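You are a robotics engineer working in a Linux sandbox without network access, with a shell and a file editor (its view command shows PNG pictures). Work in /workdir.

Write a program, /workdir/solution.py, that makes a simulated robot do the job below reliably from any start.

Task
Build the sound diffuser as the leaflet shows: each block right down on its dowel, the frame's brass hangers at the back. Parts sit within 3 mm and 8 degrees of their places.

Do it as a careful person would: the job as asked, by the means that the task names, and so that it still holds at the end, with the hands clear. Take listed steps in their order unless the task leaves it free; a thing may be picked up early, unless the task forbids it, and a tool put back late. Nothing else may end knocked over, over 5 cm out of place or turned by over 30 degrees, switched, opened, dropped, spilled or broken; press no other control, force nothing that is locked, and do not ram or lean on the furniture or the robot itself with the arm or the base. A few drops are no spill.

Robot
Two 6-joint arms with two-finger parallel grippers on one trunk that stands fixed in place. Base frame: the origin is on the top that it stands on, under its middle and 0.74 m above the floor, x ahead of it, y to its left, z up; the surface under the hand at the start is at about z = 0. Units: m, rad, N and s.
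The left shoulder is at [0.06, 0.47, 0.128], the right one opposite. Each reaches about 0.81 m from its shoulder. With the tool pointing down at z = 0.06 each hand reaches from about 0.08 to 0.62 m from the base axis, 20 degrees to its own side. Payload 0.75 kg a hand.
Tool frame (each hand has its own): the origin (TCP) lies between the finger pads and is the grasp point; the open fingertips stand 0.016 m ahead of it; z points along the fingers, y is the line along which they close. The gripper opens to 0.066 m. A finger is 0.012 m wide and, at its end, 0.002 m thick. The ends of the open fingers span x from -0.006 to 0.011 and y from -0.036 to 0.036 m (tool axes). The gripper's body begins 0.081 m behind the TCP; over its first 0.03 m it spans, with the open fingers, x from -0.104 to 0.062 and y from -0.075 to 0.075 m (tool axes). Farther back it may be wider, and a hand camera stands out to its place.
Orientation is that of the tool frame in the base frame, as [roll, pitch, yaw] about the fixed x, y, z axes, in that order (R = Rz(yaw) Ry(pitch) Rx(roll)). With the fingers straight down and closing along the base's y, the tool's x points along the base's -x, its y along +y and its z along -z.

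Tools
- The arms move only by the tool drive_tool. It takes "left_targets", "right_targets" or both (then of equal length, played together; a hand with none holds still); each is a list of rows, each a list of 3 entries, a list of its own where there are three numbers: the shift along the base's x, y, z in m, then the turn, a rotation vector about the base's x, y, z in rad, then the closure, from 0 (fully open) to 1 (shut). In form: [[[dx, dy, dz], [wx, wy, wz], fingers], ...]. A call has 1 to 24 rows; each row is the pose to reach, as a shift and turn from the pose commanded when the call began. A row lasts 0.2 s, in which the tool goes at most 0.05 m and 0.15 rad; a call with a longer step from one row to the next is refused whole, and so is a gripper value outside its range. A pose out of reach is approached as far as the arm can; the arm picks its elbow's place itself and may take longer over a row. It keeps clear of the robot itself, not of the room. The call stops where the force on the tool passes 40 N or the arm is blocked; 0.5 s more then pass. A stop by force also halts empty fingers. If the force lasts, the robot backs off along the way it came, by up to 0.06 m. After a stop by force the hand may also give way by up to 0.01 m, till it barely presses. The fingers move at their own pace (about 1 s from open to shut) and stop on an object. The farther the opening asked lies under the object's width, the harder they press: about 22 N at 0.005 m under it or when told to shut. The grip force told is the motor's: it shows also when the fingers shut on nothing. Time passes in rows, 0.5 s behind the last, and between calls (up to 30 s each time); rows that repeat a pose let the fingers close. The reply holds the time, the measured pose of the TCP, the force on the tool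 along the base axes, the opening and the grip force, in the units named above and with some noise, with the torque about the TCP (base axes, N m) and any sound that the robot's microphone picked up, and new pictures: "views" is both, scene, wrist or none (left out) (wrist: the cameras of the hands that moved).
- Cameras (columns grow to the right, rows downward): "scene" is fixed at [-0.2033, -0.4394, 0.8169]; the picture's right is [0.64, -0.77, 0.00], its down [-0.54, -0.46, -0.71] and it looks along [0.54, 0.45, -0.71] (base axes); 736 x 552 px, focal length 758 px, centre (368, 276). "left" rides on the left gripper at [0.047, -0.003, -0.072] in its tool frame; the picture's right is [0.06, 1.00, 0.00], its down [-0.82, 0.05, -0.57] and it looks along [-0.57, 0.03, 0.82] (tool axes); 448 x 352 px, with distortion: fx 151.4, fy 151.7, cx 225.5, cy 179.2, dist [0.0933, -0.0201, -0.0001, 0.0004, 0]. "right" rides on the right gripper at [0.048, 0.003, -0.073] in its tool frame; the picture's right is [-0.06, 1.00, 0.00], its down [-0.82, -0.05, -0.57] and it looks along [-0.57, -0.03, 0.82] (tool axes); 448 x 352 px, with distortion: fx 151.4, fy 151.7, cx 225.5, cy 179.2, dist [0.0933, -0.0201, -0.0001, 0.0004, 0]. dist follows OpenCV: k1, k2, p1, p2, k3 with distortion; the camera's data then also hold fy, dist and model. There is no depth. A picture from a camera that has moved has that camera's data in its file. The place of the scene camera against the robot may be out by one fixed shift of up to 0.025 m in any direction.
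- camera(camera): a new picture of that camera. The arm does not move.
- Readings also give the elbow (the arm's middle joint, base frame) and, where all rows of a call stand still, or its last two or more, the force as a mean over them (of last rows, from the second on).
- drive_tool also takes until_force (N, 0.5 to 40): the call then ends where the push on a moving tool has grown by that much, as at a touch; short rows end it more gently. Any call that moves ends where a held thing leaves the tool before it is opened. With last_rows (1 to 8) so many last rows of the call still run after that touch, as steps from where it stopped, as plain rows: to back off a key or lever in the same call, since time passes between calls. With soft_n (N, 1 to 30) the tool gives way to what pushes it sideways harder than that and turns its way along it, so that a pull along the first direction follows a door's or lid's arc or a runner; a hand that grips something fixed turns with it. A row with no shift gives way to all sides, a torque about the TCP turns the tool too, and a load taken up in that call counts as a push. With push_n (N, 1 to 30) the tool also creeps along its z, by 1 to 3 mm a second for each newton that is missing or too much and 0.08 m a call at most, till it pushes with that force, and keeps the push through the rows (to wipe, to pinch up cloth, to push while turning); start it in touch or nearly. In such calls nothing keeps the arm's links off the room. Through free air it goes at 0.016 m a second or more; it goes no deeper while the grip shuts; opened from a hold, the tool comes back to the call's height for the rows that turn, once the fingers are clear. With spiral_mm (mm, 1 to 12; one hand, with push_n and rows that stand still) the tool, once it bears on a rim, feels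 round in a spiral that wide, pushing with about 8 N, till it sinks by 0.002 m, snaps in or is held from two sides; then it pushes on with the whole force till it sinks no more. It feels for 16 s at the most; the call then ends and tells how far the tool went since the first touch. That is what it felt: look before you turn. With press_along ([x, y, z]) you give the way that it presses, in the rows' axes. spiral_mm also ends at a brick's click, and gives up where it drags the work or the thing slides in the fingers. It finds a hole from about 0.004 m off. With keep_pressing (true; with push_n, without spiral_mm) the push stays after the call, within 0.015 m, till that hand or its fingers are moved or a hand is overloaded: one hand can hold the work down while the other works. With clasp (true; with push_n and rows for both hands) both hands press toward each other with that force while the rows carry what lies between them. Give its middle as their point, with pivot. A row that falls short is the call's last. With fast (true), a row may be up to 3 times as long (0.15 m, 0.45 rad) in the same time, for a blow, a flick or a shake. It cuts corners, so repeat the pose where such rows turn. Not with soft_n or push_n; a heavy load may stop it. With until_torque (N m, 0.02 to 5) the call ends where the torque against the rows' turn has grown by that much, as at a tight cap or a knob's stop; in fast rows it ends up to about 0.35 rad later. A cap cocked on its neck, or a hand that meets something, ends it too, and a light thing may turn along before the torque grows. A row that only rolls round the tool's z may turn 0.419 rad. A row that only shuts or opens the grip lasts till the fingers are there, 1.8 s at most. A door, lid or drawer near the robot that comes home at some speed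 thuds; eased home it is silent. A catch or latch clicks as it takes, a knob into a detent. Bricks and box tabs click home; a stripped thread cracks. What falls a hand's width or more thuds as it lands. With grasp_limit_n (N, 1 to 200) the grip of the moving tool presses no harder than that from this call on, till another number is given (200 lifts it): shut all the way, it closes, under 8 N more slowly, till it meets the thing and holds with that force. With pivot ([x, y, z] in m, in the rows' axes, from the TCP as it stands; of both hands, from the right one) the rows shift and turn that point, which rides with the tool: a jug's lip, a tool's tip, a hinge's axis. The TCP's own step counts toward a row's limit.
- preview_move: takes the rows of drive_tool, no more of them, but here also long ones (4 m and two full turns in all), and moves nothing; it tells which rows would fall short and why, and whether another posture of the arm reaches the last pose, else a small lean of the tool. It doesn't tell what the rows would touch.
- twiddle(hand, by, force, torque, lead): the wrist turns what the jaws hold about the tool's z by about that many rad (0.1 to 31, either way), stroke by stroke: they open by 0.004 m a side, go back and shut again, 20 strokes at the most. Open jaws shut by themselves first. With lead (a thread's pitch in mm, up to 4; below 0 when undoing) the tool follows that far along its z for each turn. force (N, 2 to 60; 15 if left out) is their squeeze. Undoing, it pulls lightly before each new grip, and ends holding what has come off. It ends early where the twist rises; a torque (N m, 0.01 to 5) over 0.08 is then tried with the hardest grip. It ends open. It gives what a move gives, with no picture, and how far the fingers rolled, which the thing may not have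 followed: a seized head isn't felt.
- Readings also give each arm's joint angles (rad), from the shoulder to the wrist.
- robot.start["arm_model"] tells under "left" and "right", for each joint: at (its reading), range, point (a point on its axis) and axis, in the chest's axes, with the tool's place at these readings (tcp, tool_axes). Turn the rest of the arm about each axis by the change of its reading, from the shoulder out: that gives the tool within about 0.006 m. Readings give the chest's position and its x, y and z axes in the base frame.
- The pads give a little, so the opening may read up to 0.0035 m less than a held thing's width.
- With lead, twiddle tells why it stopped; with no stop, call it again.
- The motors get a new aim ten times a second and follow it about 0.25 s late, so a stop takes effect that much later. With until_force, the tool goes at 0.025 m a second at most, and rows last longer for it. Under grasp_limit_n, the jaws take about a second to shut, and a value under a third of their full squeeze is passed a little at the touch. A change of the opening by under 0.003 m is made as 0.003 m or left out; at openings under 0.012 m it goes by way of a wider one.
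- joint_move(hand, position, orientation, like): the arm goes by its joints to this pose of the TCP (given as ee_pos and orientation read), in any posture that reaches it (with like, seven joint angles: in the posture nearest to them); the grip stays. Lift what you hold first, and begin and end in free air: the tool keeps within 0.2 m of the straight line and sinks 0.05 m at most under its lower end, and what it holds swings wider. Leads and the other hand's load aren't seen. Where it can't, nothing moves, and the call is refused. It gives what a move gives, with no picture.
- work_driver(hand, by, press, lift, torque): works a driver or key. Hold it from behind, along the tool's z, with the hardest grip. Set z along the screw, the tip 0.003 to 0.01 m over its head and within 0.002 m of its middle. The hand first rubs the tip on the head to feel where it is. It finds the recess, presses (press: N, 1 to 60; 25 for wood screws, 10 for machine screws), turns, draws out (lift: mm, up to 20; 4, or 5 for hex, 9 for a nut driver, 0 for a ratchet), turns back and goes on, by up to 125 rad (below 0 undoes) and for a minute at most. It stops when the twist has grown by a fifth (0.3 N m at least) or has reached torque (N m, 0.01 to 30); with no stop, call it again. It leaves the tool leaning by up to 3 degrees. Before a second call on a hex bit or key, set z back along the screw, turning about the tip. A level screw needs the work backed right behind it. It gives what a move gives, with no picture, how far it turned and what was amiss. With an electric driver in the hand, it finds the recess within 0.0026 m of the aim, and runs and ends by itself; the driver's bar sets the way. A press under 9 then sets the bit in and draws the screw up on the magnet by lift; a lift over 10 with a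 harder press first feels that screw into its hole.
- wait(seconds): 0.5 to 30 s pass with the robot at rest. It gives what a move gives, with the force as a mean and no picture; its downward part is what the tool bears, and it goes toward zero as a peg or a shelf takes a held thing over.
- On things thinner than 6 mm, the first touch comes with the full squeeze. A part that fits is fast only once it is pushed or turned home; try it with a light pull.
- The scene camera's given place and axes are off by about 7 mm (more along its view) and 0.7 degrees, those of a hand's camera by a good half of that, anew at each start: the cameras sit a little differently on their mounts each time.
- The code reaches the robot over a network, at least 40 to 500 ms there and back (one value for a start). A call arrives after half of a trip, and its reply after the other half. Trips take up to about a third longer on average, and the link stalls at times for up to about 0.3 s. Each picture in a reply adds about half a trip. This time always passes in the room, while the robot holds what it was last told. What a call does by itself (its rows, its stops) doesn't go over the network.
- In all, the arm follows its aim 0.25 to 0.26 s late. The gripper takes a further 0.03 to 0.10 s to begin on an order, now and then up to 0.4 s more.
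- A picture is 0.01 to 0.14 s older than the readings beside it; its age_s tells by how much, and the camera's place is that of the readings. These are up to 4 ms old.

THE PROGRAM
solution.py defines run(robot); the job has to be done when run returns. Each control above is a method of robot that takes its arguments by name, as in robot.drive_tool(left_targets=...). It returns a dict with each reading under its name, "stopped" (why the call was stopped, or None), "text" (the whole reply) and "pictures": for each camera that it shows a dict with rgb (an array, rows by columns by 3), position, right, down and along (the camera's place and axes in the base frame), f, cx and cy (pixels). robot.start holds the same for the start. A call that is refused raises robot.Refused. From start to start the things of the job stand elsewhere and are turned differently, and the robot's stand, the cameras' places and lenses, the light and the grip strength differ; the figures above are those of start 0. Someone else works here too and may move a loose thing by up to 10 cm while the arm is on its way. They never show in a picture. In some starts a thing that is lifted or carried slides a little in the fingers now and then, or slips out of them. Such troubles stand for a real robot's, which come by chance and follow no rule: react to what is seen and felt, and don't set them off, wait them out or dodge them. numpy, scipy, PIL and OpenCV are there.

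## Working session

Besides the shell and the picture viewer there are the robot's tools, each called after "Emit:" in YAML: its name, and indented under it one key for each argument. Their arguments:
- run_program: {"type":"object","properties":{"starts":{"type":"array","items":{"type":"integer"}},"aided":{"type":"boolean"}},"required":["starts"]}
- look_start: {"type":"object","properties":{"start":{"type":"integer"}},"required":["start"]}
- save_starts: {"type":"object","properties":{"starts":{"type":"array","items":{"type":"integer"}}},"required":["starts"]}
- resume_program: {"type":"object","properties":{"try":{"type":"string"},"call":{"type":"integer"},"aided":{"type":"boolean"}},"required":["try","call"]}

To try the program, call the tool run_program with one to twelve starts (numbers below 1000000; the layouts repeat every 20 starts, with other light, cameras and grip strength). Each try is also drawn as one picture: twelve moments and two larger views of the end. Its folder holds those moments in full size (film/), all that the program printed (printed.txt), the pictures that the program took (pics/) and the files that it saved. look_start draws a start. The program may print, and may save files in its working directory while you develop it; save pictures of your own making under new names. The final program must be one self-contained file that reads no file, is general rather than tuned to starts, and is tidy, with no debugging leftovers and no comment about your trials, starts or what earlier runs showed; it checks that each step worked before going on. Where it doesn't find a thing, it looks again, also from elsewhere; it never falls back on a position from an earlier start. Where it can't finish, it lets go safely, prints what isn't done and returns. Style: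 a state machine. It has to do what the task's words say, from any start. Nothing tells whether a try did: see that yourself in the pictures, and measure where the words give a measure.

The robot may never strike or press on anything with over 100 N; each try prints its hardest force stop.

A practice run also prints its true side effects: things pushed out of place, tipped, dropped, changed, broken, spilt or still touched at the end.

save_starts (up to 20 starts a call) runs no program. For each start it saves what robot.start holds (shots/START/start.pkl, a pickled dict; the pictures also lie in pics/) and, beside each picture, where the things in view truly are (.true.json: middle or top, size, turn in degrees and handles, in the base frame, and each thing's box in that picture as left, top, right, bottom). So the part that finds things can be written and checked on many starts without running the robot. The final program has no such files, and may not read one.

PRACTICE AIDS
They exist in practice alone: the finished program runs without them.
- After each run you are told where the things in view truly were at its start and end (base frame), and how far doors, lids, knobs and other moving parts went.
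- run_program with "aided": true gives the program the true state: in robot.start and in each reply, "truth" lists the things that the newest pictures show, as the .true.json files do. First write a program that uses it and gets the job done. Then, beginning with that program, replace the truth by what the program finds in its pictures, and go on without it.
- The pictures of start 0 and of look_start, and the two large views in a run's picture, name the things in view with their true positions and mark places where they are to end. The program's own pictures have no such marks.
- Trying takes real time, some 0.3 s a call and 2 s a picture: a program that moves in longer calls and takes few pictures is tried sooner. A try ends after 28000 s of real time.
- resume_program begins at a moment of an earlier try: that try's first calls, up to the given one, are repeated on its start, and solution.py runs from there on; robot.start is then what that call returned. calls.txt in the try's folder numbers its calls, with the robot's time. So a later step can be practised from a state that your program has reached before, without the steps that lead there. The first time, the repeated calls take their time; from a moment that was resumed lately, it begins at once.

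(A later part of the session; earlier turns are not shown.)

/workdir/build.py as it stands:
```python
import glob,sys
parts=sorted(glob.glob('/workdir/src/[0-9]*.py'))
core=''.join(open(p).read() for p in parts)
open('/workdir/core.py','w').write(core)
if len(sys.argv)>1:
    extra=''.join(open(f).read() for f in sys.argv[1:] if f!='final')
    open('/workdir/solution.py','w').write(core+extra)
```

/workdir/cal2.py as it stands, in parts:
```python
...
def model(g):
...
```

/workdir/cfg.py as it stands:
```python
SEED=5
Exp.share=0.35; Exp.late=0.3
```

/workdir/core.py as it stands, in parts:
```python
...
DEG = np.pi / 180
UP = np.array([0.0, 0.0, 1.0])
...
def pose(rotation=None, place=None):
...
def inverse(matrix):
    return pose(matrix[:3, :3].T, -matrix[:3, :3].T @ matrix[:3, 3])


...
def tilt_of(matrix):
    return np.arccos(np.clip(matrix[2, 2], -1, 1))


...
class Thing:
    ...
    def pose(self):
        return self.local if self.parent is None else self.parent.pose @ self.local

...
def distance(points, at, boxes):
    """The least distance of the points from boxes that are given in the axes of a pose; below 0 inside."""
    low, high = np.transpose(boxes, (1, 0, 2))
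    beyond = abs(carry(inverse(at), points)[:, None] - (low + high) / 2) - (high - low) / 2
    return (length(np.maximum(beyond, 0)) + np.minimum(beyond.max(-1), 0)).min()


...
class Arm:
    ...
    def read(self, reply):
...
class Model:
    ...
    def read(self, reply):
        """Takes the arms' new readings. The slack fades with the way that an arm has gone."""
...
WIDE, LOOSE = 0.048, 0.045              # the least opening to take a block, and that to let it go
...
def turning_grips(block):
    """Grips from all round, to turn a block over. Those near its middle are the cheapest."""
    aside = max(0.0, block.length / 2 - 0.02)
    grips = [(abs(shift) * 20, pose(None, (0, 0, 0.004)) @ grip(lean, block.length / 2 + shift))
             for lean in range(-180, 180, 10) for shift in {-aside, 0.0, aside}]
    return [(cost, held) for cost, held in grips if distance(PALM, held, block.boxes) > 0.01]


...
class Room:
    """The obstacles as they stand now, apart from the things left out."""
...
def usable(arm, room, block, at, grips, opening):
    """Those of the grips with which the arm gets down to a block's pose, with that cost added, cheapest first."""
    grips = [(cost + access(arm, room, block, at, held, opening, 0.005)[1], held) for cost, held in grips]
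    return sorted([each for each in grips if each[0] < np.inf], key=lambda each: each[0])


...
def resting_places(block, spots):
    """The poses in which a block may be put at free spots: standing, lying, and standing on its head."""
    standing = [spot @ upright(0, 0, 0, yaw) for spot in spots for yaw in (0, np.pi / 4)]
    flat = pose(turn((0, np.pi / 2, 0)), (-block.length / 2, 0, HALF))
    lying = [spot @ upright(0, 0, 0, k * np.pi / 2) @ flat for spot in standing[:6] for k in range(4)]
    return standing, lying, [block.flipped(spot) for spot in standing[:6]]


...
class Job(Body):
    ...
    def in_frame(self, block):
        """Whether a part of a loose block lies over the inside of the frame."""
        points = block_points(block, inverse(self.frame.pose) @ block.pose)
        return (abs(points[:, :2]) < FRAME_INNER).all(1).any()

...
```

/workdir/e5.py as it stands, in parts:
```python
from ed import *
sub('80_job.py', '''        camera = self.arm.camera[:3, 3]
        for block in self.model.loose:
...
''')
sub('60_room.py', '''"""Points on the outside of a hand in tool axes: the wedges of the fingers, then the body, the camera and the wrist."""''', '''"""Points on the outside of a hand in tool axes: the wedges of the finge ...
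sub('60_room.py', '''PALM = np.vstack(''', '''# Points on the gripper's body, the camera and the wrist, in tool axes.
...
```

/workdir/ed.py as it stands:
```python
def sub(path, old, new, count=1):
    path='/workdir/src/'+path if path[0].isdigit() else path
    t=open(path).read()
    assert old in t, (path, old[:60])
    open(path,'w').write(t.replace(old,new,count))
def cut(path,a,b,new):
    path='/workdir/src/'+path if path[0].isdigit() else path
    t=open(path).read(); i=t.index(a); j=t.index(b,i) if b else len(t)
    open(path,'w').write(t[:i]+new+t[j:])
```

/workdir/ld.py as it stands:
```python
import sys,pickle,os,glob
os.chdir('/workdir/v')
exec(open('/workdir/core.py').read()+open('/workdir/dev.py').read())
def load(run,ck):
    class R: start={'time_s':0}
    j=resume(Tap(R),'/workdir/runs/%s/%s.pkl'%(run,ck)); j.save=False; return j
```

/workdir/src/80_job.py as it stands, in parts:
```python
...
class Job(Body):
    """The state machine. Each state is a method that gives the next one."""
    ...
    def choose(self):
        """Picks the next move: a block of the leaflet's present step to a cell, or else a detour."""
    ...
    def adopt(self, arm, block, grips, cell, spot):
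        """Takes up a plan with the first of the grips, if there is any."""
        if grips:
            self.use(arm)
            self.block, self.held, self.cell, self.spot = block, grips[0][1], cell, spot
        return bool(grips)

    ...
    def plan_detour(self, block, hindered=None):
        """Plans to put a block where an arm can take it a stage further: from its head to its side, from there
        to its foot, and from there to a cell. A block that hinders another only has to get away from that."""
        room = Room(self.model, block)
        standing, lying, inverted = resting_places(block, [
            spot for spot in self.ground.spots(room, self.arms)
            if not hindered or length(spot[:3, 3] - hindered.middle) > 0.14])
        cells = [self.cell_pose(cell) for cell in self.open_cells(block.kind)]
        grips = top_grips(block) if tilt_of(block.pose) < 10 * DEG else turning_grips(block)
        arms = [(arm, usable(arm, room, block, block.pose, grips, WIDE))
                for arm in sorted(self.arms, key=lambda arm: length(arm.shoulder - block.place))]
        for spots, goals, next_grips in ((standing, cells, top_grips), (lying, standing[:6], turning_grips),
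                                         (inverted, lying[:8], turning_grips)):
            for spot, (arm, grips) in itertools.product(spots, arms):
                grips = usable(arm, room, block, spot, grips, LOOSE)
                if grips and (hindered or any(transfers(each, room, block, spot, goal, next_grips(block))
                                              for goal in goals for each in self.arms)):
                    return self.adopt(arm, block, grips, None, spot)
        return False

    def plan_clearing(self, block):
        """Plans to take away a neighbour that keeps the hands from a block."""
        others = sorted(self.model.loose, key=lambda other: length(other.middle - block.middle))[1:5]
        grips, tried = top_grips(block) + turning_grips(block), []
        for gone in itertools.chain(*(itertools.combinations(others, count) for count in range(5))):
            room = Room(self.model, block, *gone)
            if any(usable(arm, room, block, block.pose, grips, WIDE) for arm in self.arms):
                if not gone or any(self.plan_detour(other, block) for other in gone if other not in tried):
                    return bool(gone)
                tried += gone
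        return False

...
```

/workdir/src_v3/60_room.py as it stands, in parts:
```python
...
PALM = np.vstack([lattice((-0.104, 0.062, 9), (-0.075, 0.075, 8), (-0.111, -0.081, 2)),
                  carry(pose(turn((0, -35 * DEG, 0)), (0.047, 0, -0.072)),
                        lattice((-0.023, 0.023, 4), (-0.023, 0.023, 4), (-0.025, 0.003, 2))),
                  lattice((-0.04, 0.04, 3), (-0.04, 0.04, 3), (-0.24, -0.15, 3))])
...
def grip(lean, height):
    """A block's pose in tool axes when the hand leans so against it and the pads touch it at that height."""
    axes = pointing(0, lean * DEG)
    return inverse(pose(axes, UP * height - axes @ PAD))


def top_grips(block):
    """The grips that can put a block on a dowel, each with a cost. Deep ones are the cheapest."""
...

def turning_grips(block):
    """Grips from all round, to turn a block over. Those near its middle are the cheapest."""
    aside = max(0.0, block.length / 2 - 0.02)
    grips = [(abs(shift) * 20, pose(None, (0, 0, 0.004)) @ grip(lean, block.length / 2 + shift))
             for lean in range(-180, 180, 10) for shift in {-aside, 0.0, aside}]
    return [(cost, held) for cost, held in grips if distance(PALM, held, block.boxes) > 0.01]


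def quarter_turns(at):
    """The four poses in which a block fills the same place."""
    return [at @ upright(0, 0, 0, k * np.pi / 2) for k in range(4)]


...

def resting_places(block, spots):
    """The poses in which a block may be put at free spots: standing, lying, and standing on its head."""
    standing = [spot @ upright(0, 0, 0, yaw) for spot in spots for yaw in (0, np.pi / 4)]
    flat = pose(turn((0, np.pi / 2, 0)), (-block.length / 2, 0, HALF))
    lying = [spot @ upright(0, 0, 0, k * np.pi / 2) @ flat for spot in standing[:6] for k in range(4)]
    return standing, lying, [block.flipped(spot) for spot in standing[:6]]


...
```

```bash
cd /workdir && cat > t12.py <<'EOF'
exec(open('/workdir/ld.py').read())
import time
j=load('027_start36','ck_040_choose'); j.use=lambda arm: setattr(j,'arm',arm)
b=[b for b in j.model.loose if j.in_frame(b)][0]
room=Room(j.model,b)
spots=j.ground.spots(room,j.arms); print([(s[:2,3]*1e3).round() for s in spots])
st,ly,inv=resting_places(b,spots)
L=lambda u:[round(np.arctan2(-(h[:3,:3].T@UP)@inverse(h)[:3,:3].T[0]*0+h[0,2],-h[2,2])/DEG) for c,h in u]
for arm in j.arms:
    u=usable(arm,room,b,b.pose,turning_grips(b),WIDE); print(arm.name,L(u))
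for k,s in enumerate(ly):
    print(k,(s[:3,3]*1e3).round(),s[:3,2].round(1),[L(usable(a,room,b,s,usable(a,room,b,b.pose,turning_grips(b),WIDE),LOOSE)) for a in j.arms],[sorted(L(usable(a,room,b,s,turning_grips(b),WIDE))) for a in j.arms])
for k,s in enumerate(st):
    print(k,(s[:3,3]*1e3).round(),[sorted(L(usable(a,room,b,s,turning_grips(b),LOOSE))) for a in j.arms])
EOF
python3 t12.py
```

```text
[array([110.,   0.]), array([110., -60.]), array([110.,  60.]), array([ 90., 120.]), array([390.,   0.]), array([390.,  60.]), array([410., -60.]), array([390., 120.])]
left [90, 80, -130]
right [-130]
0 [95.  0. 19.] [1. 0. 0.] [[], []] [[-70, -60, 50, 60, 70], [-70, -60, 50, 60, 70]]
1 [110. -15.  19.] [0. 1. 0.] [[], []] [[], []]
2 [125.  -0.  19.] [-1.  0.  0.] [[-130], [-130]] [[-130, -120, -110, 110, 120], [-130, -120, -110, 110, 120]]
3 [110.  15.  19.] [-0. -1.  0.] [[], []] [[], []]
4 [ 99. -11.  19.] [0.7 0.7 0. ] [[], []] [[-70, -60, 50], [-70, -60]]
5 [121. -11.  19.] [-0.7  0.7  0. ] [[], []] [[110, 120], [110, 120]]
6 [121.  11.  19.] [-0.7 -0.7  0. ] [[-130], []] [[-130, 110, 120], [110, 120]]
7 [99. 11. 19.] [ 0.7 -0.7  0. ] [[], []] [[-70, -60], [-70, -60]]
8 [ 95. -60.  19.] [1. 0. 0.] [[], []] [[-70], [-70, 70]]
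9 [110. -75.  19.] [0. 1. 0.] [[], []] [[], [-120, 120]]
10 [125. -60.  19.] [-1.  0.  0.] [[], []] [[110], [-110, 110]]
11 [110. -45.  19.] [-0. -1.  0.] [[], []] [[], [-60, 60]]
12 [ 99. -71.  19.] [0.7 0.7 0. ] [[], []] [[-70, -60, 50, 60], [-70, -60, 60]]
13 [121. -71.  19.] [-0.7  0.7  0. ] [[], [-130]] [[], [-130, -120, -110, 110]]
14 [121. -49.  19.] [-0.7 -0.7  0. ] [[-130], []] [[-130, -120, 110, 120], [-120, 110, 120]]
15 [ 99. -49.  19.] [ 0.7 -0.7  0. ] [[], []] [[], [-70, 50, 60, 70]]
16 [95. 60. 19.] [1. 0. 0.] [[], []] [[-70, -60, 60, 70], [-70, -60, 60]]
17 [110.  45.  19.] [0. 1. 0.] [[], []] [[-60, 60], []]
18 [125.  60.  19.] [-1.  0.  0.] [[], []] [[-120, -110, 110, 120], [-120, 110, 120]]
19 [110.  75.  19.] [-0. -1.  0.] [[], []] [[-120, 120], []]
20 [99. 49. 19.] [0.7 0.7 0. ] [[], []] [[-70, -60, 50, 60, 70], []]
21 [121.  49.  19.] [-0.7  0.7  0. ] [[], [-130]] [[-120, 110], [-130, -120, 110]]
22 [121.  71.  19.] [-0.7 -0.7  0. ] [[-130], []] [[-130, -120, -110, 110, 120], []]
23 [99. 71. 19.] [ 0.7 -0.7  0. ] [[], []] [[-70, 60], [-70, 50, 60]]
0 [110.   0.   0.] [[-40, -30, -20, 20, 30], [-40, -30, -20, 20, 30]]
1 [110.   0.   0.] [[-40, 30], [30]]
2 [110. -60.   0.] [[20], [-30, -20, 20, 30]]
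3 [110. -60.   0.] [[-40, -30, 30], [-30, -20, 20, 30]]
4 [110.  60.   0.] [[-30, -20, 20, 30], [-30, 20, 30]]
5 [110.  60.   0.] [[-40, -30, -20, 20, 30], [-40, -30]]
6 [ 90. 120.   0.] [[-40, -30, -20, 20, 30], []]
7 [ 90. 120.   0.] [[-40, -30, -20, -10, 0, 10, 20, 30, 40], [-40, -30, -20, 10, 20, 30]]
8 [390.   0.   0.] [[-40, -30, -20, -10, 10, 20, 30], [-40, -30, -20, -10, 10, 20, 30]]
9 [390.   0.   0.] [[-40, -30, -20, -10, 10, 20, 30], [-20, -10]]
10 [390.  60.   0.] [[-40, -30, -20, -10, 0, 10, 20, 30], [-40, -30, -20, 20, 30, 40]]
11 [390.  60.   0.] [[-40, -30, -20, -10, 0, 10, 20, 30], [-40, -30, -20, 20, 30]]
12 [410. -60.   0.] [[-40, -30, 30], [-10, 0]]
13 [410. -60.   0.] [[-40, -30, -20, 20, 30], [-40, -30, -20, -10, 0, 10, 20, 30]]
14 [390. 120.   0.] [[-40, -30, -20, -10, 0, 10, 20, 30], [-40]]
15 [390. 120.   0.] [[-40, -30, -20, -10, 0, 10, 20, 30], [-40, 30]]
```

```bash
cd /workdir && grep -h "plan .* short .*-> \[" runs/02[3-7]_*/log.txt | head -40
```

```text
   plan right short [ 178. -156.   30.] -> [150. -15.  19.] lean 140 tip 15.3
   plan left short [150. -15.  19.] -> [150.   0.   0.] lean 40 tip 14.7
   plan left short [186. 335.  40.] -> [130.  15.  19.] lean 140 tip 15.3
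   plan right short [130.  14.  19.] -> [130.   0.   0.] lean 40 tip 14.7
   plan right short [265. -54.  30.] -> [130.  60.  30.] lean 170 tip 8.4
   plan left short [130.  61.  30.] -> [121. 109.  19.] lean 140 tip 15.3
   plan left short [119. 131.  19.] -> [150. -15.  19.] lean 90 tip 8.0
   plan left short [150. -15.  19.] -> [130.  60.   0.] lean 40 tip 14.7
   plan left short [272. 305.  34.] -> [150.  15.  19.] lean 130 tip 6.1
   plan right short [151.  13.  19.] -> [150.   0.   0.] lean 40 tip 14.7
   plan right short [ 263. -226.   23.] -> [150. -15.  19.] lean 110 tip 19.7
   plan left short [150. -14.  19.] -> [150.   0.   0.] lean 40 tip 14.7
   plan left short [206. 230.  19.] -> [170. -40.   0.] lean 40 tip 14.7
   plan right short [256. -57.  19.] -> [130. -15.  19.] lean 100 tip 20.9
   plan right short [130. -15.  20.] -> [130. -15.  19.] lean 90 tip 22.0
   plan left short [131. -15.  19.] -> [110. 120.   0.] lean 40 tip 14.7
```

```bash
cd /workdir && cat > /tmp/e.py <<'EOF'
from ed import *
cut('80_job.py', "        for spots, goals, next_grips in ((standing, cells, top_grips)", "    def plan_clearing", '''        for spots, goals, next_grips in ((standing, cells, top_grips(block)), (lying, standing, turning_grips(block)),
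                                         (inverted, lying, turning_grips(block))):
            onward = [(arm, delivering(arm, room, block, goals, next_grips)) for arm in self.arms]
            for spot, (arm, grips) in itertools.product(spots, arms):
                grips = usable(arm, room, block, spot, grips, LOOSE)
                if grips and (hindered or any(usable(each, room, block, spot, more, WIDE) for each, more in onward)):
                    return self.adopt(arm, block, grips, None, spot)
        return False

''')
sub('60_room.py', '''def resting_places(block, spots):''', '''def delivering(arm, room, block, goals, grips):
    """Those of the grips with which the arm can put the block down at one of the goals."""
    return [each for each in grips if any(usable(arm, room, block, goal, [each], LOOSE) for goal in goals)]


def resting_places(block, spots):''')
sub('60_room.py', "for spot in standing[:6] for k in range(4)]", "for spot in standing for k in range(4)]")
sub('60_room.py', "for spot in standing[:6]]", "for spot in standing]")
cut('60_room.py', "def turning_grips(block):", "def quarter_turns", '''def turning_grips(block):
    """Grips from all round, to turn a block over. Deep ones near its middle are the cheapest."""
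    aside = max(0.0, block.length / 2 - 0.02)
    grips = [(abs(shift) * 20 + back * 300, pose(None, (0, 0, back)) @ grip(lean, block.length / 2 + shift))
             for lean in range(-180, 180, 10) for shift in {-aside, 0.0, aside} for back in (0.004, 0.01)]
    return [(cost, held) for cost, held in grips if distance(PALM, held, block.boxes) > 0.01]


''')
EOF
python3 -c "exec(open('/tmp/e.py').read())" && python3 build.py && cat > t12.py <<'EOF'
exec(open('/workdir/ld.py').read())
import time
j=load('027_start36','ck_040_choose'); j.use=lambda arm: setattr(j,'arm',arm)
t=time.time(); print(Job.choose(j).__name__, time.time()-t, j.arm.name, j.spot, (np.pi-tilt_of(j.held))/DEG)
EOF
python3 t12.py
```

```text
approach 5.948434829711914 left [[ 0.    0.    1.    0.07]
 [ 0.    1.    0.    0.12]
 [-1.    0.    0.    0.02]
 [ 0.    0.    0.    1.  ]] 79.99999999999999
```

```bash
cd /workdir && python3 build.py dev.py exp6.py cfg.py
```

```text
(no output)
```

Emit:
run_program:
  starts: [35,36,39,40,41,42]
  aided: true

```text
start 35: the program ran to its end; ended at 1116 s after 414 calls; force stops 0; side effects: none; picture: runs/028_start35/film.png
truly, at the start (base frame, m): diffuser frame middle [0.319, 0.104, 0.016], turned -93.0 degrees; extra long block middle [0.402, 0.461, 0.057], turned -89.0 degrees; extra long block middle [0.399, -0.1, 0.057], turned -95.0 degrees; extra long block middle [0.401, 0.392, 0.057], turned -87.0 degrees; long block middle [0.402, -0.17, 0.044], turned -95.0 degrees; long block middle [0.399, 0.32, 0.044], turned -95.0 degrees; extra long block middle [0.401, -0.238, 0.057], turned -92.0 degrees; medium block middle [0.331, 0.459, 0.032], turned -93.0 degrees; long block middle [0.331, -0.099, 0.044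], turned -93.0 degrees; long block middle [0.33, 0.389, 0.044], turned -96.0 degrees; medium block middle [0.337, -0.161, 0.032], turned -129.0 degrees; medium block middle [0.33, 0.307, 0.032], turned 113.0 degrees; medium block middle [0.338, -0.227, 0.032], turned 29.0 degrees; medium block middle [0.258, 0.458, 0.032], turned -94.0 degrees; short block middle [0.261, -0.1, 0.019], turned -91.0 degrees; short block middle [0.259, 0.39, 0.019], turned -86.0 degrees
truly, at the end (base frame, m): diffuser frame middle [0.319, 0.104, 0.016], turned -93.0 degrees; extra long block middle [0.402, 0.461, 0.057], turned -89.0 degrees; extra long block middle [0.399, -0.101, 0.057], turned -95.0 degrees; extra long block middle [0.401, 0.392, 0.057], turned -87.0 degrees; long block middle [0.135, 0.001, 0.019], turned -180.0 degrees; long block middle [0.346, 0.122, 0.055], turned -93.0 degrees; extra long block middle [0.401, -0.239, 0.057], turned -91.0 degrees; medium block middle [0.305, 0.084, 0.043], turned 177.0 degrees; long block middle [0.301, 0.007, 0.055], turned -93.0 degrees; long block middle [0.309, 0.163, 0.055], turned -93.0 degrees; medium block middle [0.264, 0.048, 0.043], turned 87.0 degrees; medium block middle [0.348, 0.161, 0.043], turned 87.0 degrees; medium block middle [0.34, 0.005, 0.043], turned 87.0 degrees; medium block middle [0.272, 0.204, 0.043], turned -93.0 degrees; short block middle [0.303, 0.046, 0.03], turned -3.0 degrees; short block middle [0.311, 0.202, 0.03], turned 178.0 degrees
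Setback: dropped
Setback: dropped
Setback: dropped
Setback: dropped
Setback: the left arm does not reach that far
Setback: the right arm finds no way
Setback: the right arm does not reach that far
Setback: the left arm does not reach that far
Setback: dropped
Setback: dropped
Setback: the right arm does not reach that far
Setback: dropped
Setback: the block is the wrong way round
Setback: the left arm does not reach that far
Setback: the left arm does not reach that far
Setback: the left arm does not reach that far
Setback: the left arm does not reach that far
Setback: the left arm does not reach that far
Not done: 1 of the long blocks.
Not done: 4 of the extra long blocks.
The diffuser has not passed the last look.
seated 13 calls 414

start 36: the program ran to its end; ended at 581 s after 211 calls; force stops 0; side effects: none; picture: runs/028_start36/film.png
truly, at the start (base frame, m): diffuser frame middle [0.261, 0.051, 0.016], turned -85.0 degrees; extra long block middle [0.334, 0.396, 0.057], turned -88.0 degrees; extra long block middle [0.349, -0.15, 0.057], turned -95.0 degrees; extra long block middle [0.335, 0.327, 0.057], turned -86.0 degrees; long block middle [0.352, -0.22, 0.044], turned -95.0 degrees; long block middle [0.335, 0.256, 0.044], turned -94.0 degrees; extra long block middle [0.34, -0.283, 0.057], turned -52.0 degrees; long block middle [0.273, -0.139, 0.044], turned 14.0 degrees; long block middle [0.264, 0.323, 0.044], turned -95.0 degrees; medium block middle [0.279, -0.222, 0.032], turned -95.0 degrees; medium block middle [0.257, 0.241, 0.032], turned -129.0 degrees; medium block middle [0.28, -0.29, 0.032], turned -87.0 degrees; medium block middle [0.191, 0.391, 0.032], turned -93.0 degrees; short block middle [0.211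, -0.15, 0.019], turned -91.0 degrees; short block middle [0.193, 0.322, 0.019], turned -85.0 degrees; short block middle [0.211, -0.22, 0.019], turned -96.0 degrees
truly, at the end (base frame, m): diffuser frame middle [0.261, 0.051, 0.016], turned -85.0 degrees; extra long block middle [0.334, 0.396, 0.057], turned -88.0 degrees; extra long block middle [0.349, -0.15, 0.057], turned -95.0 degrees; extra long block middle [0.335, 0.327, 0.057], turned -86.0 degrees; long block middle [0.352, -0.22, 0.044], turned -95.0 degrees; long block middle [0.335, 0.256, 0.044], turned -94.0 degrees; extra long block middle [0.34, -0.283, 0.057], turned -52.0 degrees; medium block middle [0.282, 0.112, 0.043], turned -174.0 degrees; long block middle [0.273, -0.139, 0.044], turned 14.0 degrees; long block middle [0.264, 0.322, 0.044], turned -95.0 degrees; medium block middle [0.297, -0.043, 0.043], turned -84.0 degrees; medium block middle [0.2, 0.144, 0.043], turned -85.0 degrees; medium block middle [0.215, -0.012, 0.043], turned 5.0 degrees; medium block middle [0.166, 0.312, 0.029], turned 1.0 degrees; short block middle [0.254, -0.008, 0.03], turned 5.0 degrees; short block middle [0.24, 0.148, 0.03], turned -174.0 degrees
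Setback: dropped
Setback: dropped
Setback: dropped
Setback: the left arm was stopped: out of reach
Setback: the left arm was stopped: out of reach
Setback: the left arm was stopped: out of reach
Setback: the left arm was stopped: out of reach
Setback: the left arm was stopped: out of reach
Setback: the left arm was stopped: out of reach
Not done: 1 of the medium blocks.
Not done: 4 of the long blocks.
Not done: 4 of the extra long blocks.
The diffuser has not passed the last look.
seated 9 calls 211

start 39: the program ran to its end; ended at 1361 s after 506 calls; force stops 0; side effects: none; picture: runs/028_start39/film.png
truly, at the start (base frame, m): diffuser frame middle [0.302, 0.108, 0.016], turned -90.0 degrees; extra long block middle [0.394, 0.464, 0.057], turned -88.0 degrees; extra long block middle [0.4, -0.104, 0.057], turned -96.0 degrees; extra long block middle [0.395, 0.395, 0.057], turned -86.0 degrees; long block middle [0.401, -0.174, 0.044], turned -96.0 degrees; long block middle [0.395, 0.324, 0.044], turned -93.0 degrees; extra long block middle [0.399, -0.242, 0.057], turned -93.0 degrees; medium block middle [0.323, 0.461, 0.032], turned -92.0 degrees; long block middle [0.331, -0.102, 0.044], turned -94.0 degrees; long block middle [0.324, 0.39, 0.044], turned -94.0 degrees; medium block middle [0.328, -0.174, 0.032], turned -96.0 degrees; medium block middle [0.327, 0.321, 0.032], turned -85.0 degrees; medium block middle [0.328, -0.243, 0.032], turned -88.0 degrees; medium block middle [0.25, 0.458, 0.032], turned -93.0 degrees; short block middle [0.262, -0.101, 0.019], turned -92.0 degrees; short block middle [0.253, 0.39, 0.019], turned -85.0 degrees
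truly, at the end (base frame, m): diffuser frame middle [0.302, 0.108, 0.016], turned -90.0 degrees; extra long block middle [0.25, 0.167, 0.068], turned -89.0 degrees; extra long block middle [0.289, 0.128, 0.068], turned -89.0 degrees; extra long block middle [0.328, 0.206, 0.068], turned -90.0 degrees; long block middle [0.25, 0.089, 0.055], turned 1.0 degrees; long block middle [0.328, 0.128, 0.055], turned 90.0 degrees; extra long block middle [0.329, 0.05, 0.068], turned 0.0 degrees; medium block middle [0.289, 0.089, 0.043], turned 91.0 degrees; long block middle [0.29, 0.011, 0.055], turned -89.0 degrees; long block middle [0.289, 0.167, 0.055], turned -90.0 degrees; medium block middle [0.25, 0.049, 0.043], turned -89.0 degrees; medium block middle [0.328, 0.167, 0.043], turned -179.0 degrees; medium block middle [0.329, 0.01, 0.043], turned 0.0 degrees; medium block middle [0.249, 0.206, 0.043], turned -90.0 degrees; short block middle [0.329, 0.089, 0.03], turned -89.0 degrees; short block middle [0.288, 0.206, 0.03], turned -179.0 degrees
Setback: dropped
Setback: the left arm does not reach that far
Setback: dropped
Setback: dropped
Setback: the left arm does not reach that far
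Setback: the left arm does not reach that far
Setback: dropped
Setback: dropped
Setback: dropped
Setback: dropped
The diffuser is built.
seated 18 calls 506

start 40: the program ran to its end; ended at 376 s after 121 calls; force stops 0; side effects: none; picture: runs/028_start40/film.png
truly, at the start (base frame, m): diffuser frame middle [0.303, 0.054, 0.016], turned -92.0 degrees; extra long block middle [0.388, 0.423, 0.057], turned -83.0 degrees; extra long block middle [0.399, -0.151, 0.057], turned -95.0 degrees; extra long block middle [0.395, 0.354, 0.057], turned -81.0 degrees; long block middle [0.402, -0.22, 0.044], turned -95.0 degrees; long block middle [0.401, 0.283, 0.044], turned -89.0 degrees; extra long block middle [0.401, -0.288, 0.057], turned -92.0 degrees; medium block middle [0.318, 0.414, 0.032], turned -87.0 degrees; long block middle [0.331, -0.15, 0.044], turned -93.0 degrees; long block middle [0.324, 0.343, 0.044], turned -90.0 degrees; medium block middle [0.329, -0.222, 0.032], turned -95.0 degrees; medium block middle [0.333, 0.274, 0.032], turned -80.0 degrees; medium block middle [0.33, -0.29, 0.032], turned -87.0 degrees; medium block middle [0.246, 0.405, 0.032], turned -88.0 degrees; short block middle [0.261, -0.15, 0.019], turned -91.0 degrees; short block middle [0.253, 0.337, 0.019], turned -80.0 degrees
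truly, at the end (base frame, m): diffuser frame middle [0.367, 0.067, 0.016], turned -95.0 degrees; extra long block middle [0.388, 0.423, 0.057], turned -83.0 degrees; extra long block middle [0.396, -0.151, 0.057], turned -91.0 degrees; extra long block middle [0.395, 0.354, 0.057], turned -81.0 degrees; long block middle [0.401, -0.221, 0.044], turned -95.0 degrees; long block middle [0.401, 0.283, 0.044], turned -89.0 degrees; extra long block middle [0.4, -0.289, 0.057], turned -92.0 degrees; medium block middle [0.318, 0.414, 0.032], turned -87.0 degrees; long block middle [0.154, 0.02, 0.04], turned 0.0 degrees; long block middle [0.324, 0.343, 0.044], turned -90.0 degrees; medium block middle [0.328, -0.222, 0.032], turned -95.0 degrees; medium block middle [0.333, 0.274, 0.032], turned -80.0 degrees; medium block middle [0.33, -0.291, 0.032], turned -87.0 degrees; medium block middle [0.246, 0.405, 0.032], turned -88.0 degrees; short block middle [0.26, -0.151, 0.019], turned -92.0 degrees; short block middle [0.362, 0.166, 0.03], turned 175.0 degrees
Setback: dropped
Setback: the fingers do not get to the block
Setback: the fingers do not get to the block
Setback: the fingers do not get to the block
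Setback: the fingers do not get to the block
Setback: the fingers do not get to the block
Setback: the fingers do not get to the block
Not done: 2 of the short blocks.
Not done: 5 of the medium blocks.
Not done: 4 of the long blocks.
Not done: 4 of the extra long blocks.
The diffuser has not passed the last look.
seated 3 calls 121

start 41: the program ran to its end; ended at 1507 s after 549 calls; force stops 0; side effects: none; picture: runs/028_start41/film.png
truly, at the start (base frame, m): diffuser frame middle [0.313, 0.093, 0.016], turned -88.0 degrees; extra long block middle [0.39, 0.449, 0.057], turned -86.0 degrees; extra long block middle [0.416, -0.098, 0.057], turned 78.0 degrees; extra long block middle [0.393, 0.38, 0.057], turned -85.0 degrees; long block middle [0.402, -0.17, 0.044], turned -95.0 degrees; long block middle [0.395, 0.308, 0.044], turned -92.0 degrees; extra long block middle [0.401, -0.238, 0.057], turned -92.0 degrees; medium block middle [0.32, 0.444, 0.032], turned -90.0 degrees; long block middle [0.331, -0.099, 0.044], turned -93.0 degrees; long block middle [0.322, 0.373, 0.044], turned -93.0 degrees; medium block middle [0.329, -0.172, 0.032], turned -95.0 degrees; medium block middle [0.327, 0.304, 0.032], turned -83.0 degrees; medium block middle [0.33, -0.24, 0.032], turned -87.0 degrees; medium block middle [0.247, 0.439, 0.032], turned -91.0 degrees; short block middle [0.261, -0.1, 0.019], turned -91.0 degrees; short block middle [0.251, 0.371, 0.019], turned -83.0 degrees
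truly, at the end (base frame, m): diffuser frame middle [0.313, 0.093, 0.016], turned -88.0 degrees; extra long block middle [0.337, 0.191, 0.068], turned -178.0 degrees; extra long block middle [0.136, 0.0, 0.019], turned -90.0 degrees; extra long block middle [0.341, 0.035, 0.068], turned -179.0 degrees; long block middle [0.262, 0.072, 0.055], turned 2.0 degrees; long block middle [0.339, 0.113, 0.055], turned -178.0 degrees; extra long block middle [0.26, 0.15, 0.068], turned -89.0 degrees; medium block middle [0.338, 0.153, 0.043], turned -178.0 degrees; long block middle [0.303, -0.006, 0.055], turned -179.0 degrees; long block middle [0.299, 0.151, 0.055], turned -89.0 degrees; medium block middle [0.342, -0.005, 0.043], turned 2.0 degrees; medium block middle [0.301, 0.073, 0.043], turned -178.0 degrees; medium block middle [0.263, 0.032, 0.043], turned 2.0 degrees; medium block middle [0.259, 0.19, 0.043], turned -89.0 degrees; short block middle [0.34, 0.074, 0.03], turned 2.0 degrees; short block middle [0.298, 0.19, 0.03], turned -178.0 degrees
Setback: the block is not where it seemed to be
Setback: dropped
Setback: another block is not where it was
Setback: the block is not where it seemed to be
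Setback: dropped
Setback: dropped
Setback: dropped
Setback: the left arm was stopped: stopped in row 4 (left hand): the held thing left the tool; the commanded pose is now the measured one
Setback: dropped
Setback: dropped
Setback: the left arm does not reach that far
Setback: the left arm does not reach that far
Setback: the left arm does not reach that far
Setback: the left arm does not reach that far
Setback: the left arm does not reach that far
Not done: 1 of the extra long blocks.
The diffuser has not passed the last look.
seated 17 calls 549

start 42: the program ran to its end; ended at 926 s after 428 calls; force stops 0; side effects: none; picture: runs/028_start42/film.png
truly, at the start (base frame, m): diffuser frame middle [0.307, 0.109, 0.016], turned -83.0 degrees; extra long block middle [0.398, 0.457, 0.057], turned -90.0 degrees; extra long block middle [0.41, -0.082, 0.057], turned -84.0 degrees; extra long block middle [0.397, 0.388, 0.057], turned -88.0 degrees; long block middle [0.401, -0.164, 0.044], turned -93.0 degrees; long block middle [0.394, 0.317, 0.044], turned -96.0 degrees; extra long block middle [0.412, -0.246, 0.057], turned -23.0 degrees; medium block middle [0.328, 0.457, 0.032], turned -94.0 degrees; long block middle [0.327, -0.096, 0.044], turned -90.0 degrees; long block middle [0.325, 0.386, 0.044], turned -97.0 degrees; medium block middle [0.328, -0.169, 0.032], turned -93.0 degrees; medium block middle [0.325, 0.317, 0.032], turned -87.0 degrees; medium block middle [0.332, -0.237, 0.032], turned -85.0 degrees; medium block middle [0.255, 0.457, 0.032], turned -95.0 degrees; short block middle [0.257, -0.099, 0.019], turned -89.0 degrees; short block middle [0.254, 0.389, 0.019], turned -87.0 degrees
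truly, at the end (base frame, m): diffuser frame middle [0.307, 0.109, 0.016], turned -83.0 degrees; extra long block middle [0.248, 0.16, 0.068], turned -83.0 degrees; extra long block middle [0.341, 0.054, 0.068], turned -83.0 degrees; extra long block middle [0.321, 0.209, 0.068], turned -83.0 degrees; long block middle [0.258, 0.083, 0.055], turned 98.0 degrees; long block middle [0.331, 0.132, 0.055], turned -82.0 degrees; extra long block middle [0.292, 0.126, 0.068], turned 8.0 degrees; medium block middle [0.297, 0.087, 0.043], turned -172.0 degrees; long block middle [0.307, 0.01, 0.055], turned -173.0 degrees; long block middle [0.287, 0.166, 0.055], turned -82.0 degrees; medium block middle [0.346, 0.015, 0.043], turned -82.0 degrees; medium block middle [0.326, 0.17, 0.043], turned -173.0 degrees; medium block middle [0.263, 0.044, 0.043], turned -82.0 degrees; medium block middle [0.243, 0.2, 0.043], turned -83.0 degrees; short block middle [0.268, 0.005, 0.03], turned 7.0 degrees; short block middle [0.282, 0.204, 0.03], turned -173.0 degrees
Setback: dropped
Setback: dropped
Setback: the block is not where it seemed to be
Setback: dropped
Setback: dropped
Setback: dropped
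The diffuser is built.
seated 18 calls 428
```

```bash
cd /workdir && python3 brief.py 028_start35 028_start36 028_start40 028_start41 028_start39 | cut -c1-330
```

```text
runs/028_start35
  c16 t58 R S [ 255 -241 5] -> (2, 5) l15 d160 DROP S 10 11 [257 9 88] !!bring dropped ex S [254 -42 13] FOUND [251 -44 19] axis [-0.01 1 -0.01] n 10 F 6.0 m 58
  c39 t118 R S [ 256 -101 5] -> (1, 4) l15 d195 DROP S 5 15 [261 -56 168] !!bring dropped ex S [255 -98 19] FOUND [255 -98 20] axis [-0.01 -0 1 ] n 9 F 6.0 m 91
  c64 t173 L S [255 388 4] -> (1, 0) l15 d160 DROP S 3 16 [243 348 109] !!bring dropped ex S [253 384 19] FOUND [252 384 19] axis [-0.01 0.01 1 ] n 11 F 5.0 m 98
  c89 t231 L S [257 318 4] -> (2, 2) l15 d195 DROP S 5 10 [265 134 89] !!bring dropped ex S [253 -10 66] ex S [311 245 28] ex S [286 224 68] ex S [249 305 21] FOUND [249 306 20] axis [ 0.01 -0 -1 ] n 15 F 8.6 m 44
  c106 t283 L S [249 306 35] -> [130 15 19] l140 d199 !!release left arm does not reach that far n 9 F 5.8 m 88
  c120 t325 R S [130 15 19] -> [130 60 0] l40 d147 !!bring right arm finds no way !!set_down right arm does not reach that far stow n 17 F 7.0 m 70
  c153 t414 R S [252 -59 19] -> [130 -15 19] l100 d209 n 8 F 8.6 m 56
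  c163 t437 L S [131 -15 20] -> [170 -40 0] l50 d200 !!grasp left arm does not reach that far n 5 F 4.5 m 86
  c169 t458 L S [130 -14 19] -> [110 120 0] l40 d101 n 8 F 10.7 m 78
  c219 t573 L M [328 458 3] -> (1, 3) l15 d160 DROP M 4 20 [323 414 174] !!bring dropped ex M [328 458 32] FOUND [328 458 31] axis [-0 -0.01 1 ] n 9 F 4.2 m 91
  c244 t629 R M [ 332 -163 4] -> (0, 5) l22 d270 DROP M 4 12 [325 -74 195] !!bring dropped ex M [ 268 -185 12] FOUND [ 271 -179 23] axis [-0.85 -0.53 -0.01] n 10 F 8.2 m 95
  c270 t692 R M [ 294 -164 23] -> [130 0 0] l50 d289 !!release right arm does not reach that far n 9 F 7.1 m 99
  c313 t791 R L [ 397 -172 3] -> (2, 3) l30 d160 DROP L 16 20 [262 85 179] !!bring dropped ex L [234 -53 33] FOUND [235 -55 35] axis [0.02 0.95 0.32] n 11 F 7.9 m 91
  c326 t836 R L [234 -93 22] -> [90 0 19] l80 d478 n 9 F 8.7 m 97
  c370 t947 R L [90 0 19] -> [130 0 0] l60 d137 !!approach block is wrong way round n 4 F 6.8 m 92
  c377 t972 L L [170 0 19] -> [130 -40 19] l100 d322 n 9 F 6.8 m 94
  c389 t1013 L L [130 -40 19] -> [130 0 0] l40 d197 !!grasp left arm does not reach that far n 4 F 5.0 m 98
  c394 t1034 L L [130 -41 19] -> [130 0 0] l40 d151 !!grasp left arm does not reach that far n 4 F 4.4 m 97
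  c399 t1055 L L [131 -42 19] -> [130 0 0] l40 d151 !!grasp left arm does not reach that far n 4 F 4.9 m 97
  c404 t1075 L L [131 -42 19] -> [130 0 0] l40 d151 !!grasp left arm does not reach that far n 4 F 3.8 m 98
  c409 t1095 L L [131 -42 19] -> [130 0 0] l40 d151 !!grasp left arm does not reach that far n 4 F 4.5 m 97
  seats 13 worst [1.3, 0.9, 0.6, 0.7, 1.2, 0.3] Fmax 15.6 min* [44, 56, 58] == finish call 413 t 1111 real 1451 cpu 218
runs/028_start36
  c57 t149 L S [191 323 3] -> (1, 0) l15 d160 DROP S 3 20 [185 317 122] !!bring dropped ex S [193 320 20] FOUND [193 321 19] axis [-0 -0 1] n 11 F 4.9 m 97
  c93 t239 L M [190 390 4] -> (2, 0) l22 d270 DROP M 25 32 [216 219 152] !!bring dropped ex M [165 311 29] FOUND [165 311 30] axis [-0.97 0.11 0.2 ] n 10 F 4.7 m 96
  c133 t346 R M [ 275 -224 4] -> (0, 5) l15 d270 DROP M 2 10 [ 278 -140 172] !!bring dropped ex M [ 276 -222 32] FOUND [ 276 -222 32] axis [-0 0 1] n 10 F 7.7 m 89
  c171 t438 L M [193 308 23] -> [110 0 0] l30 d161 !!grasp left arm was stopped: out of reach n 6 F 3.2 m 98
  c178 t461 L M [193 308 23] -> [110 0 0] l20 d246 !!grasp left arm was stopped: out of reach n 4 F 4.9 m 99
  c183 t480 L M [193 308 23] -> [110 -60 0] l40 d241 !!grasp left arm was stopped: out of reach n 5 F 4.4 m 99
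  c191 t510 L M [193 308 23] -> [ 90 120 0] l40 d272 !!grasp left arm was stopped: out of reach n 5 F 5.4 m 99
  c197 t531 L M [193 308 23] -> [ 90 120 0] l50 d289 !!grasp left arm was stopped: out of reach n 5 F 4.1 m 99
  c205 t561 L M [193 308 23] -> [ 90 120 0] l50 d143 !!grasp left arm was stopped: out of reach n 5 F 2.9 m 100
  seats 9 worst [0.7, 0.7, 0.4, 0.6, 1.1, 0.6] Fmax 18.9 min* [73, 80, 81] == finish call 210 t 578 real 781 cpu 99
runs/028_start40
  c17 t59 R S [ 259 -287 6] -> (2, 5) l15 d160 DROP S 14 15 [248 -39 88] !!bring dropped ex S [ 296 -118 22] FOUND [ 295 -116 26] axis [ 0 0.19 -0.98] n 11 F 7.2 m 75
  c68 t178 R L [ 330 -148 4] -> [150 20 0] l15 d270 n 9 F 9.4 m 88
  c79 t220 R S [ 295 -119 41] -> [190 185 19] l140 d199 !!grasp fingers do not get to block n 6 F 23.7 m 83
  c86 t244 R S [ 295 -119 41] -> [230 5 19] l140 d199 !!grasp fingers do not get to block n 6 F 21.9 m 86
  c93 t271 R S [ 295 -119 41] -> [230 5 19] l140 d199 !!grasp fingers do not get to block n 6 F 23.7 m 82
  c100 t297 R S [ 295 -119 41] -> [230 5 19] l140 d199 !!grasp fingers do not get to block n 6 F 22.4 m 85
  c107 t323 R S [ 295 -120 41] -> [230 5 19] l140 d199 !!grasp fingers do not get to block n 6 F 23.8 m 80
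  c114 t350 R S [ 295 -120 41] -> [230 5 19] l140 d199 !!grasp fingers do not get to block n 6 F 22.7 m 77
  seats 3 worst [0.4, 0.5, 1.0, 0.5, 0.9, 0.5] Fmax 23.8 min* [75, 76, 77] == finish call 120 t 373 real 499 cpu 121
runs/028_start41
  c31 t84 R S [ 255 -170 5] -> (1, 4) l15 d195 !!approach block is not where it seemed to be ex S [ 246 -199 22] FOUND [ 246 -199 20] axis [-0.01 0 1 ] n 6 F 6.3 m 6
  c65 t162 L S [251 302 3] -> (2, 2) l15 d195 DROP S 4 10 [253 137 102] !!bring dropped ex S [247 280 19] FOUND [246 277 23] axis [-0.02 0.23 0.97] n 11 F 5.4 m 77
  c92 t221 L X [386 449 3] -> [130 80 0] l15 d270 !!approach another block is not where it was ex S [338 505 22] ex S [372 521 20] ex S [494 425 41] ex S [378 517 20] ex S [554 441 31] ex S [493 422 48] ex S [451 400 19] FOUND [451 400 19] axis [-0 0 1] n 13 F 5.9 m 69
  c106 t288 L X [388 379 3] -> [130 80 0] l15 d270 n 8 F 12.4 m 96
  c116 t319 L S [452 400 3] -> (0, 3) l22 d160 !!approach block is not where it seemed to be ex S [533 433 135] ex S [400 487 109] ex S [439 415 23] ex S [377 516 20] ex S [338 506 27] ex S [497 427 51] ex S [315 248 21] ex S [376 418 136] ex S [376 480 116] ex S [409 449 135] ex S [374 525 13] ex S [323 247 18] ex S [273 243 24
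  c167 t559 R S [ 255 -100 4] -> (0, 3) l22 d160 DROP S 2 16 [266 -74 154] !!bring dropped ex S [ 255 -100 21] FOUND [ 255 -100 20] axis [-0 0 1] n 11 F 6.5 m 88
  c325 t889 R L [ 396 -171 3] -> (2, 3) l30 d160 DROP L 3 18 [ 323 -114 213] !!bring dropped ex L [ 380 -163 45] FOUND [ 381 -164 43] axis [-0.01 0.01 1 ] n 9 F 7.6 m 91
  c372 t985 L X [386 449 3] -> (0, 0) l15 d270 DROP X 4 11 [366 253 196] !!bring dropped ex X [395 391 55] FOUND [395 391 55] axis [0 0 1] n 10 F 5.1 m 95
  c384 t1016 L X [395 391 2] -> (0, 0) l15 d270 !!grasp left arm was stopped: stopped in row 4 (left hand):  ex X [394 390 56] FOUND [394 391 56] axis [ 0 -0 1] n 9 F 5.5 m 98
  c413 t1081 R X [ 395 -240 3] -> [ 170 -100 0] l15 d270 n 9 F 9.7 m 84
  c424 t1111 L X [ 170 -100 -0] -> (2, 1) l22 d270 DROP X 14 16 [255 148 216] !!bring dropped ex X [168 155 53] ex X [291 143 146] ex X [315 154 144] ex X [170 139 58] ex X [326 3 125] ex X [293 63 125] ex X [135 160 9] FOUND [133 161 19] axis [-0.97 0.22 0.01] n 19 F 6.3 m 84
  c445 t1187 L X [184 149 19] -> [130 0 0] l50 d507 n 8 F 5.8 m 86
  c474 t1256 R X [411 -98 3] -> [130 0 0] l15 d270 n 11 F 6.2 m 94
  c487 t1285 L X [130 0 -1] -> (1, 2) l15 d195 DROP X 5 11 [261 117 262] !!bring dropped ex X [283 187 122] ex X [294 153 148] ex X [241 109 164] ex X [286 58 153] ex X [289 133 157] ex X [323 2 132] ex X [316 155 139] ex X [245 185 120] ex X [301 157 173] ex X [ 89 113 20] FOUND [ 87 113 20] axis [-1 -0.05 0 ] n 23 F 6.7 m 29
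  c512 t1378 L X [140 115 20] -> [130 -52 19] l90 d780 n 9 F 4.3 m 97
  c524 t1412 L X [130 -52 20] -> [130 0 0] l40 d522 !!grasp left arm does not reach that far n 4 F 4.9 m 98
  c529 t1430 L X [130 -52 19] -> [130 0 0] l50 d143 !!grasp left arm does not reach that far n 4 F 5.1 m 99
  c534 t1448 L X [130 -53 19] -> [130 0 0] l40 d522 !!grasp left arm does not reach that far n 4 F 3.7 m 97
  c539 t1468 L X [130 -53 19] -> [130 0 0] l40 d522 !!grasp left arm does not reach that far n 4 F 3.3 m 95
  c544 t1488 L X [130 -53 19] -> [130 0 0] l40 d522 !!grasp left arm does not reach that far n 4 F 2.9 m 97
  seats 17 worst [1.3, 1.8, 0.7, 1.2, 1.0, 0.6] Fmax 14.5 min* [6, 15, 29] == finish call 548 t 1503 real 2053 cpu 371
runs/028_start39
  c43 t114 R S [ 257 -102 5] -> (0, 3) l22 d160 DROP S 14 16 [325 88 103] !!bring dropped ex S [285 -42 31] ex S [285 -42 19] ex S [287 -47 18] ex S [275 -33 50] FOUND [283 -44 22] axis [-0.03 -0.33 -0.94] n 19 F 8.7 m 19
  c88 t257 R S [284 -38 36] -> [130 0 30] l160 d122 n 10 F 7.0 m 80
  c100 t295 R S [130 1 29] -> [130 45 19] l130 d100 n 9 F 5.5 m 84
  c113 t337 L S [130 45 20] -> [130 60 0] l40 d101 !!grasp left arm does not reach that far n 5 F 5.0 m 85
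  c119 t360 L S [130 46 20] -> [110 120 0] l50 d200 n 8 F 10.7 m 84
  c158 t455 L M [319 461 4] -> (0, 1) l15 d270 DROP M 12 19 [318 234 154] !!bring dropped ex M [169 257 24] FOUND [159 266 19] axis [ 0.79 -0.61 -0 ] n 11 F 4.0 m 94
  c184 t527 R M [ 323 -243 4] -> (0, 5) l15 d270 DROP M 4 17 [ 309 -192 175] !!bring dropped ex M [ 323 -241 33] FOUND [ 323 -241 32] axis [-0 0 1] n 10 F 6.4 m 93
  c224 t621 L M [136 281 19] -> [130 -28 19] l100 d197 n 9 F 10.6 m 97
  c237 t668 L M [130 -27 19] -> [130 0 0] l40 d197 !!grasp left arm does not reach that far n 4 F 3.7 m 100
  c242 t687 L M [130 -28 19] -> [130 0 0] l40 d151 !!grasp left arm does not reach that far n 4 F 4.3 m 100
  c247 t707 L M [131 -29 19] -> [130 60 0] l60 d258 n 9 F 6.3 m 95
  c278 t789 R L [ 323 -107 4] -> (1, 5) l15 d270 DROP L 4 10 [285 -14 192] !!bring dropped ex L [ 308 -107 43] FOUND [ 308 -107 44] axis [-0 0 1] n 9 F 6.1 m 87
  c307 t853 R L [ 397 -174 4] -> (2, 3) l30 d160 DROP L 3 20 [ 378 -166 198] !!bring dropped ex L [ 398 -176 45] FOUND [ 398 -175 44] axis [-0 0 1] n 9 F 7.0 m 94
  c350 t953 L L [391 324 4] -> (0, 2) l0 d270 DROP L 3 11 [318 228 226] !!bring dropped ex L [348 347 20] FOUND [346 345 23] axis [ 0.04 1 -0 ] n 9 F 4.9 m 72
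  c362 t994 L L [345 305 23] -> [130 -40 19] l100 d522 n 8 F 4.3 m 89
  c373 t1033 L L [130 -40 19] -> [130 60 0] l60 d288 n 8 F 6.6 m 93
  c403 t1124 L X [390 465 3] -> (0, 0) l15 d270 DROP X 3 16 [383 456 219] !!bring dropped ex X [391 465 56] FOUND [391 465 56] axis [0 0 1] n 9 F 4.6 m 92
  c473 t1279 R X [ 397 -104 4] -> [130 0 0] l15 d270 n 8 F 5.9 m 96
  seats 18 worst [1.0, 1.4, 0.6, 0.9, 0.8, 0.3] Fmax 16.2 min* [19, 67, 68] == finish call 505 t 1357 real 1834 cpu 221
```

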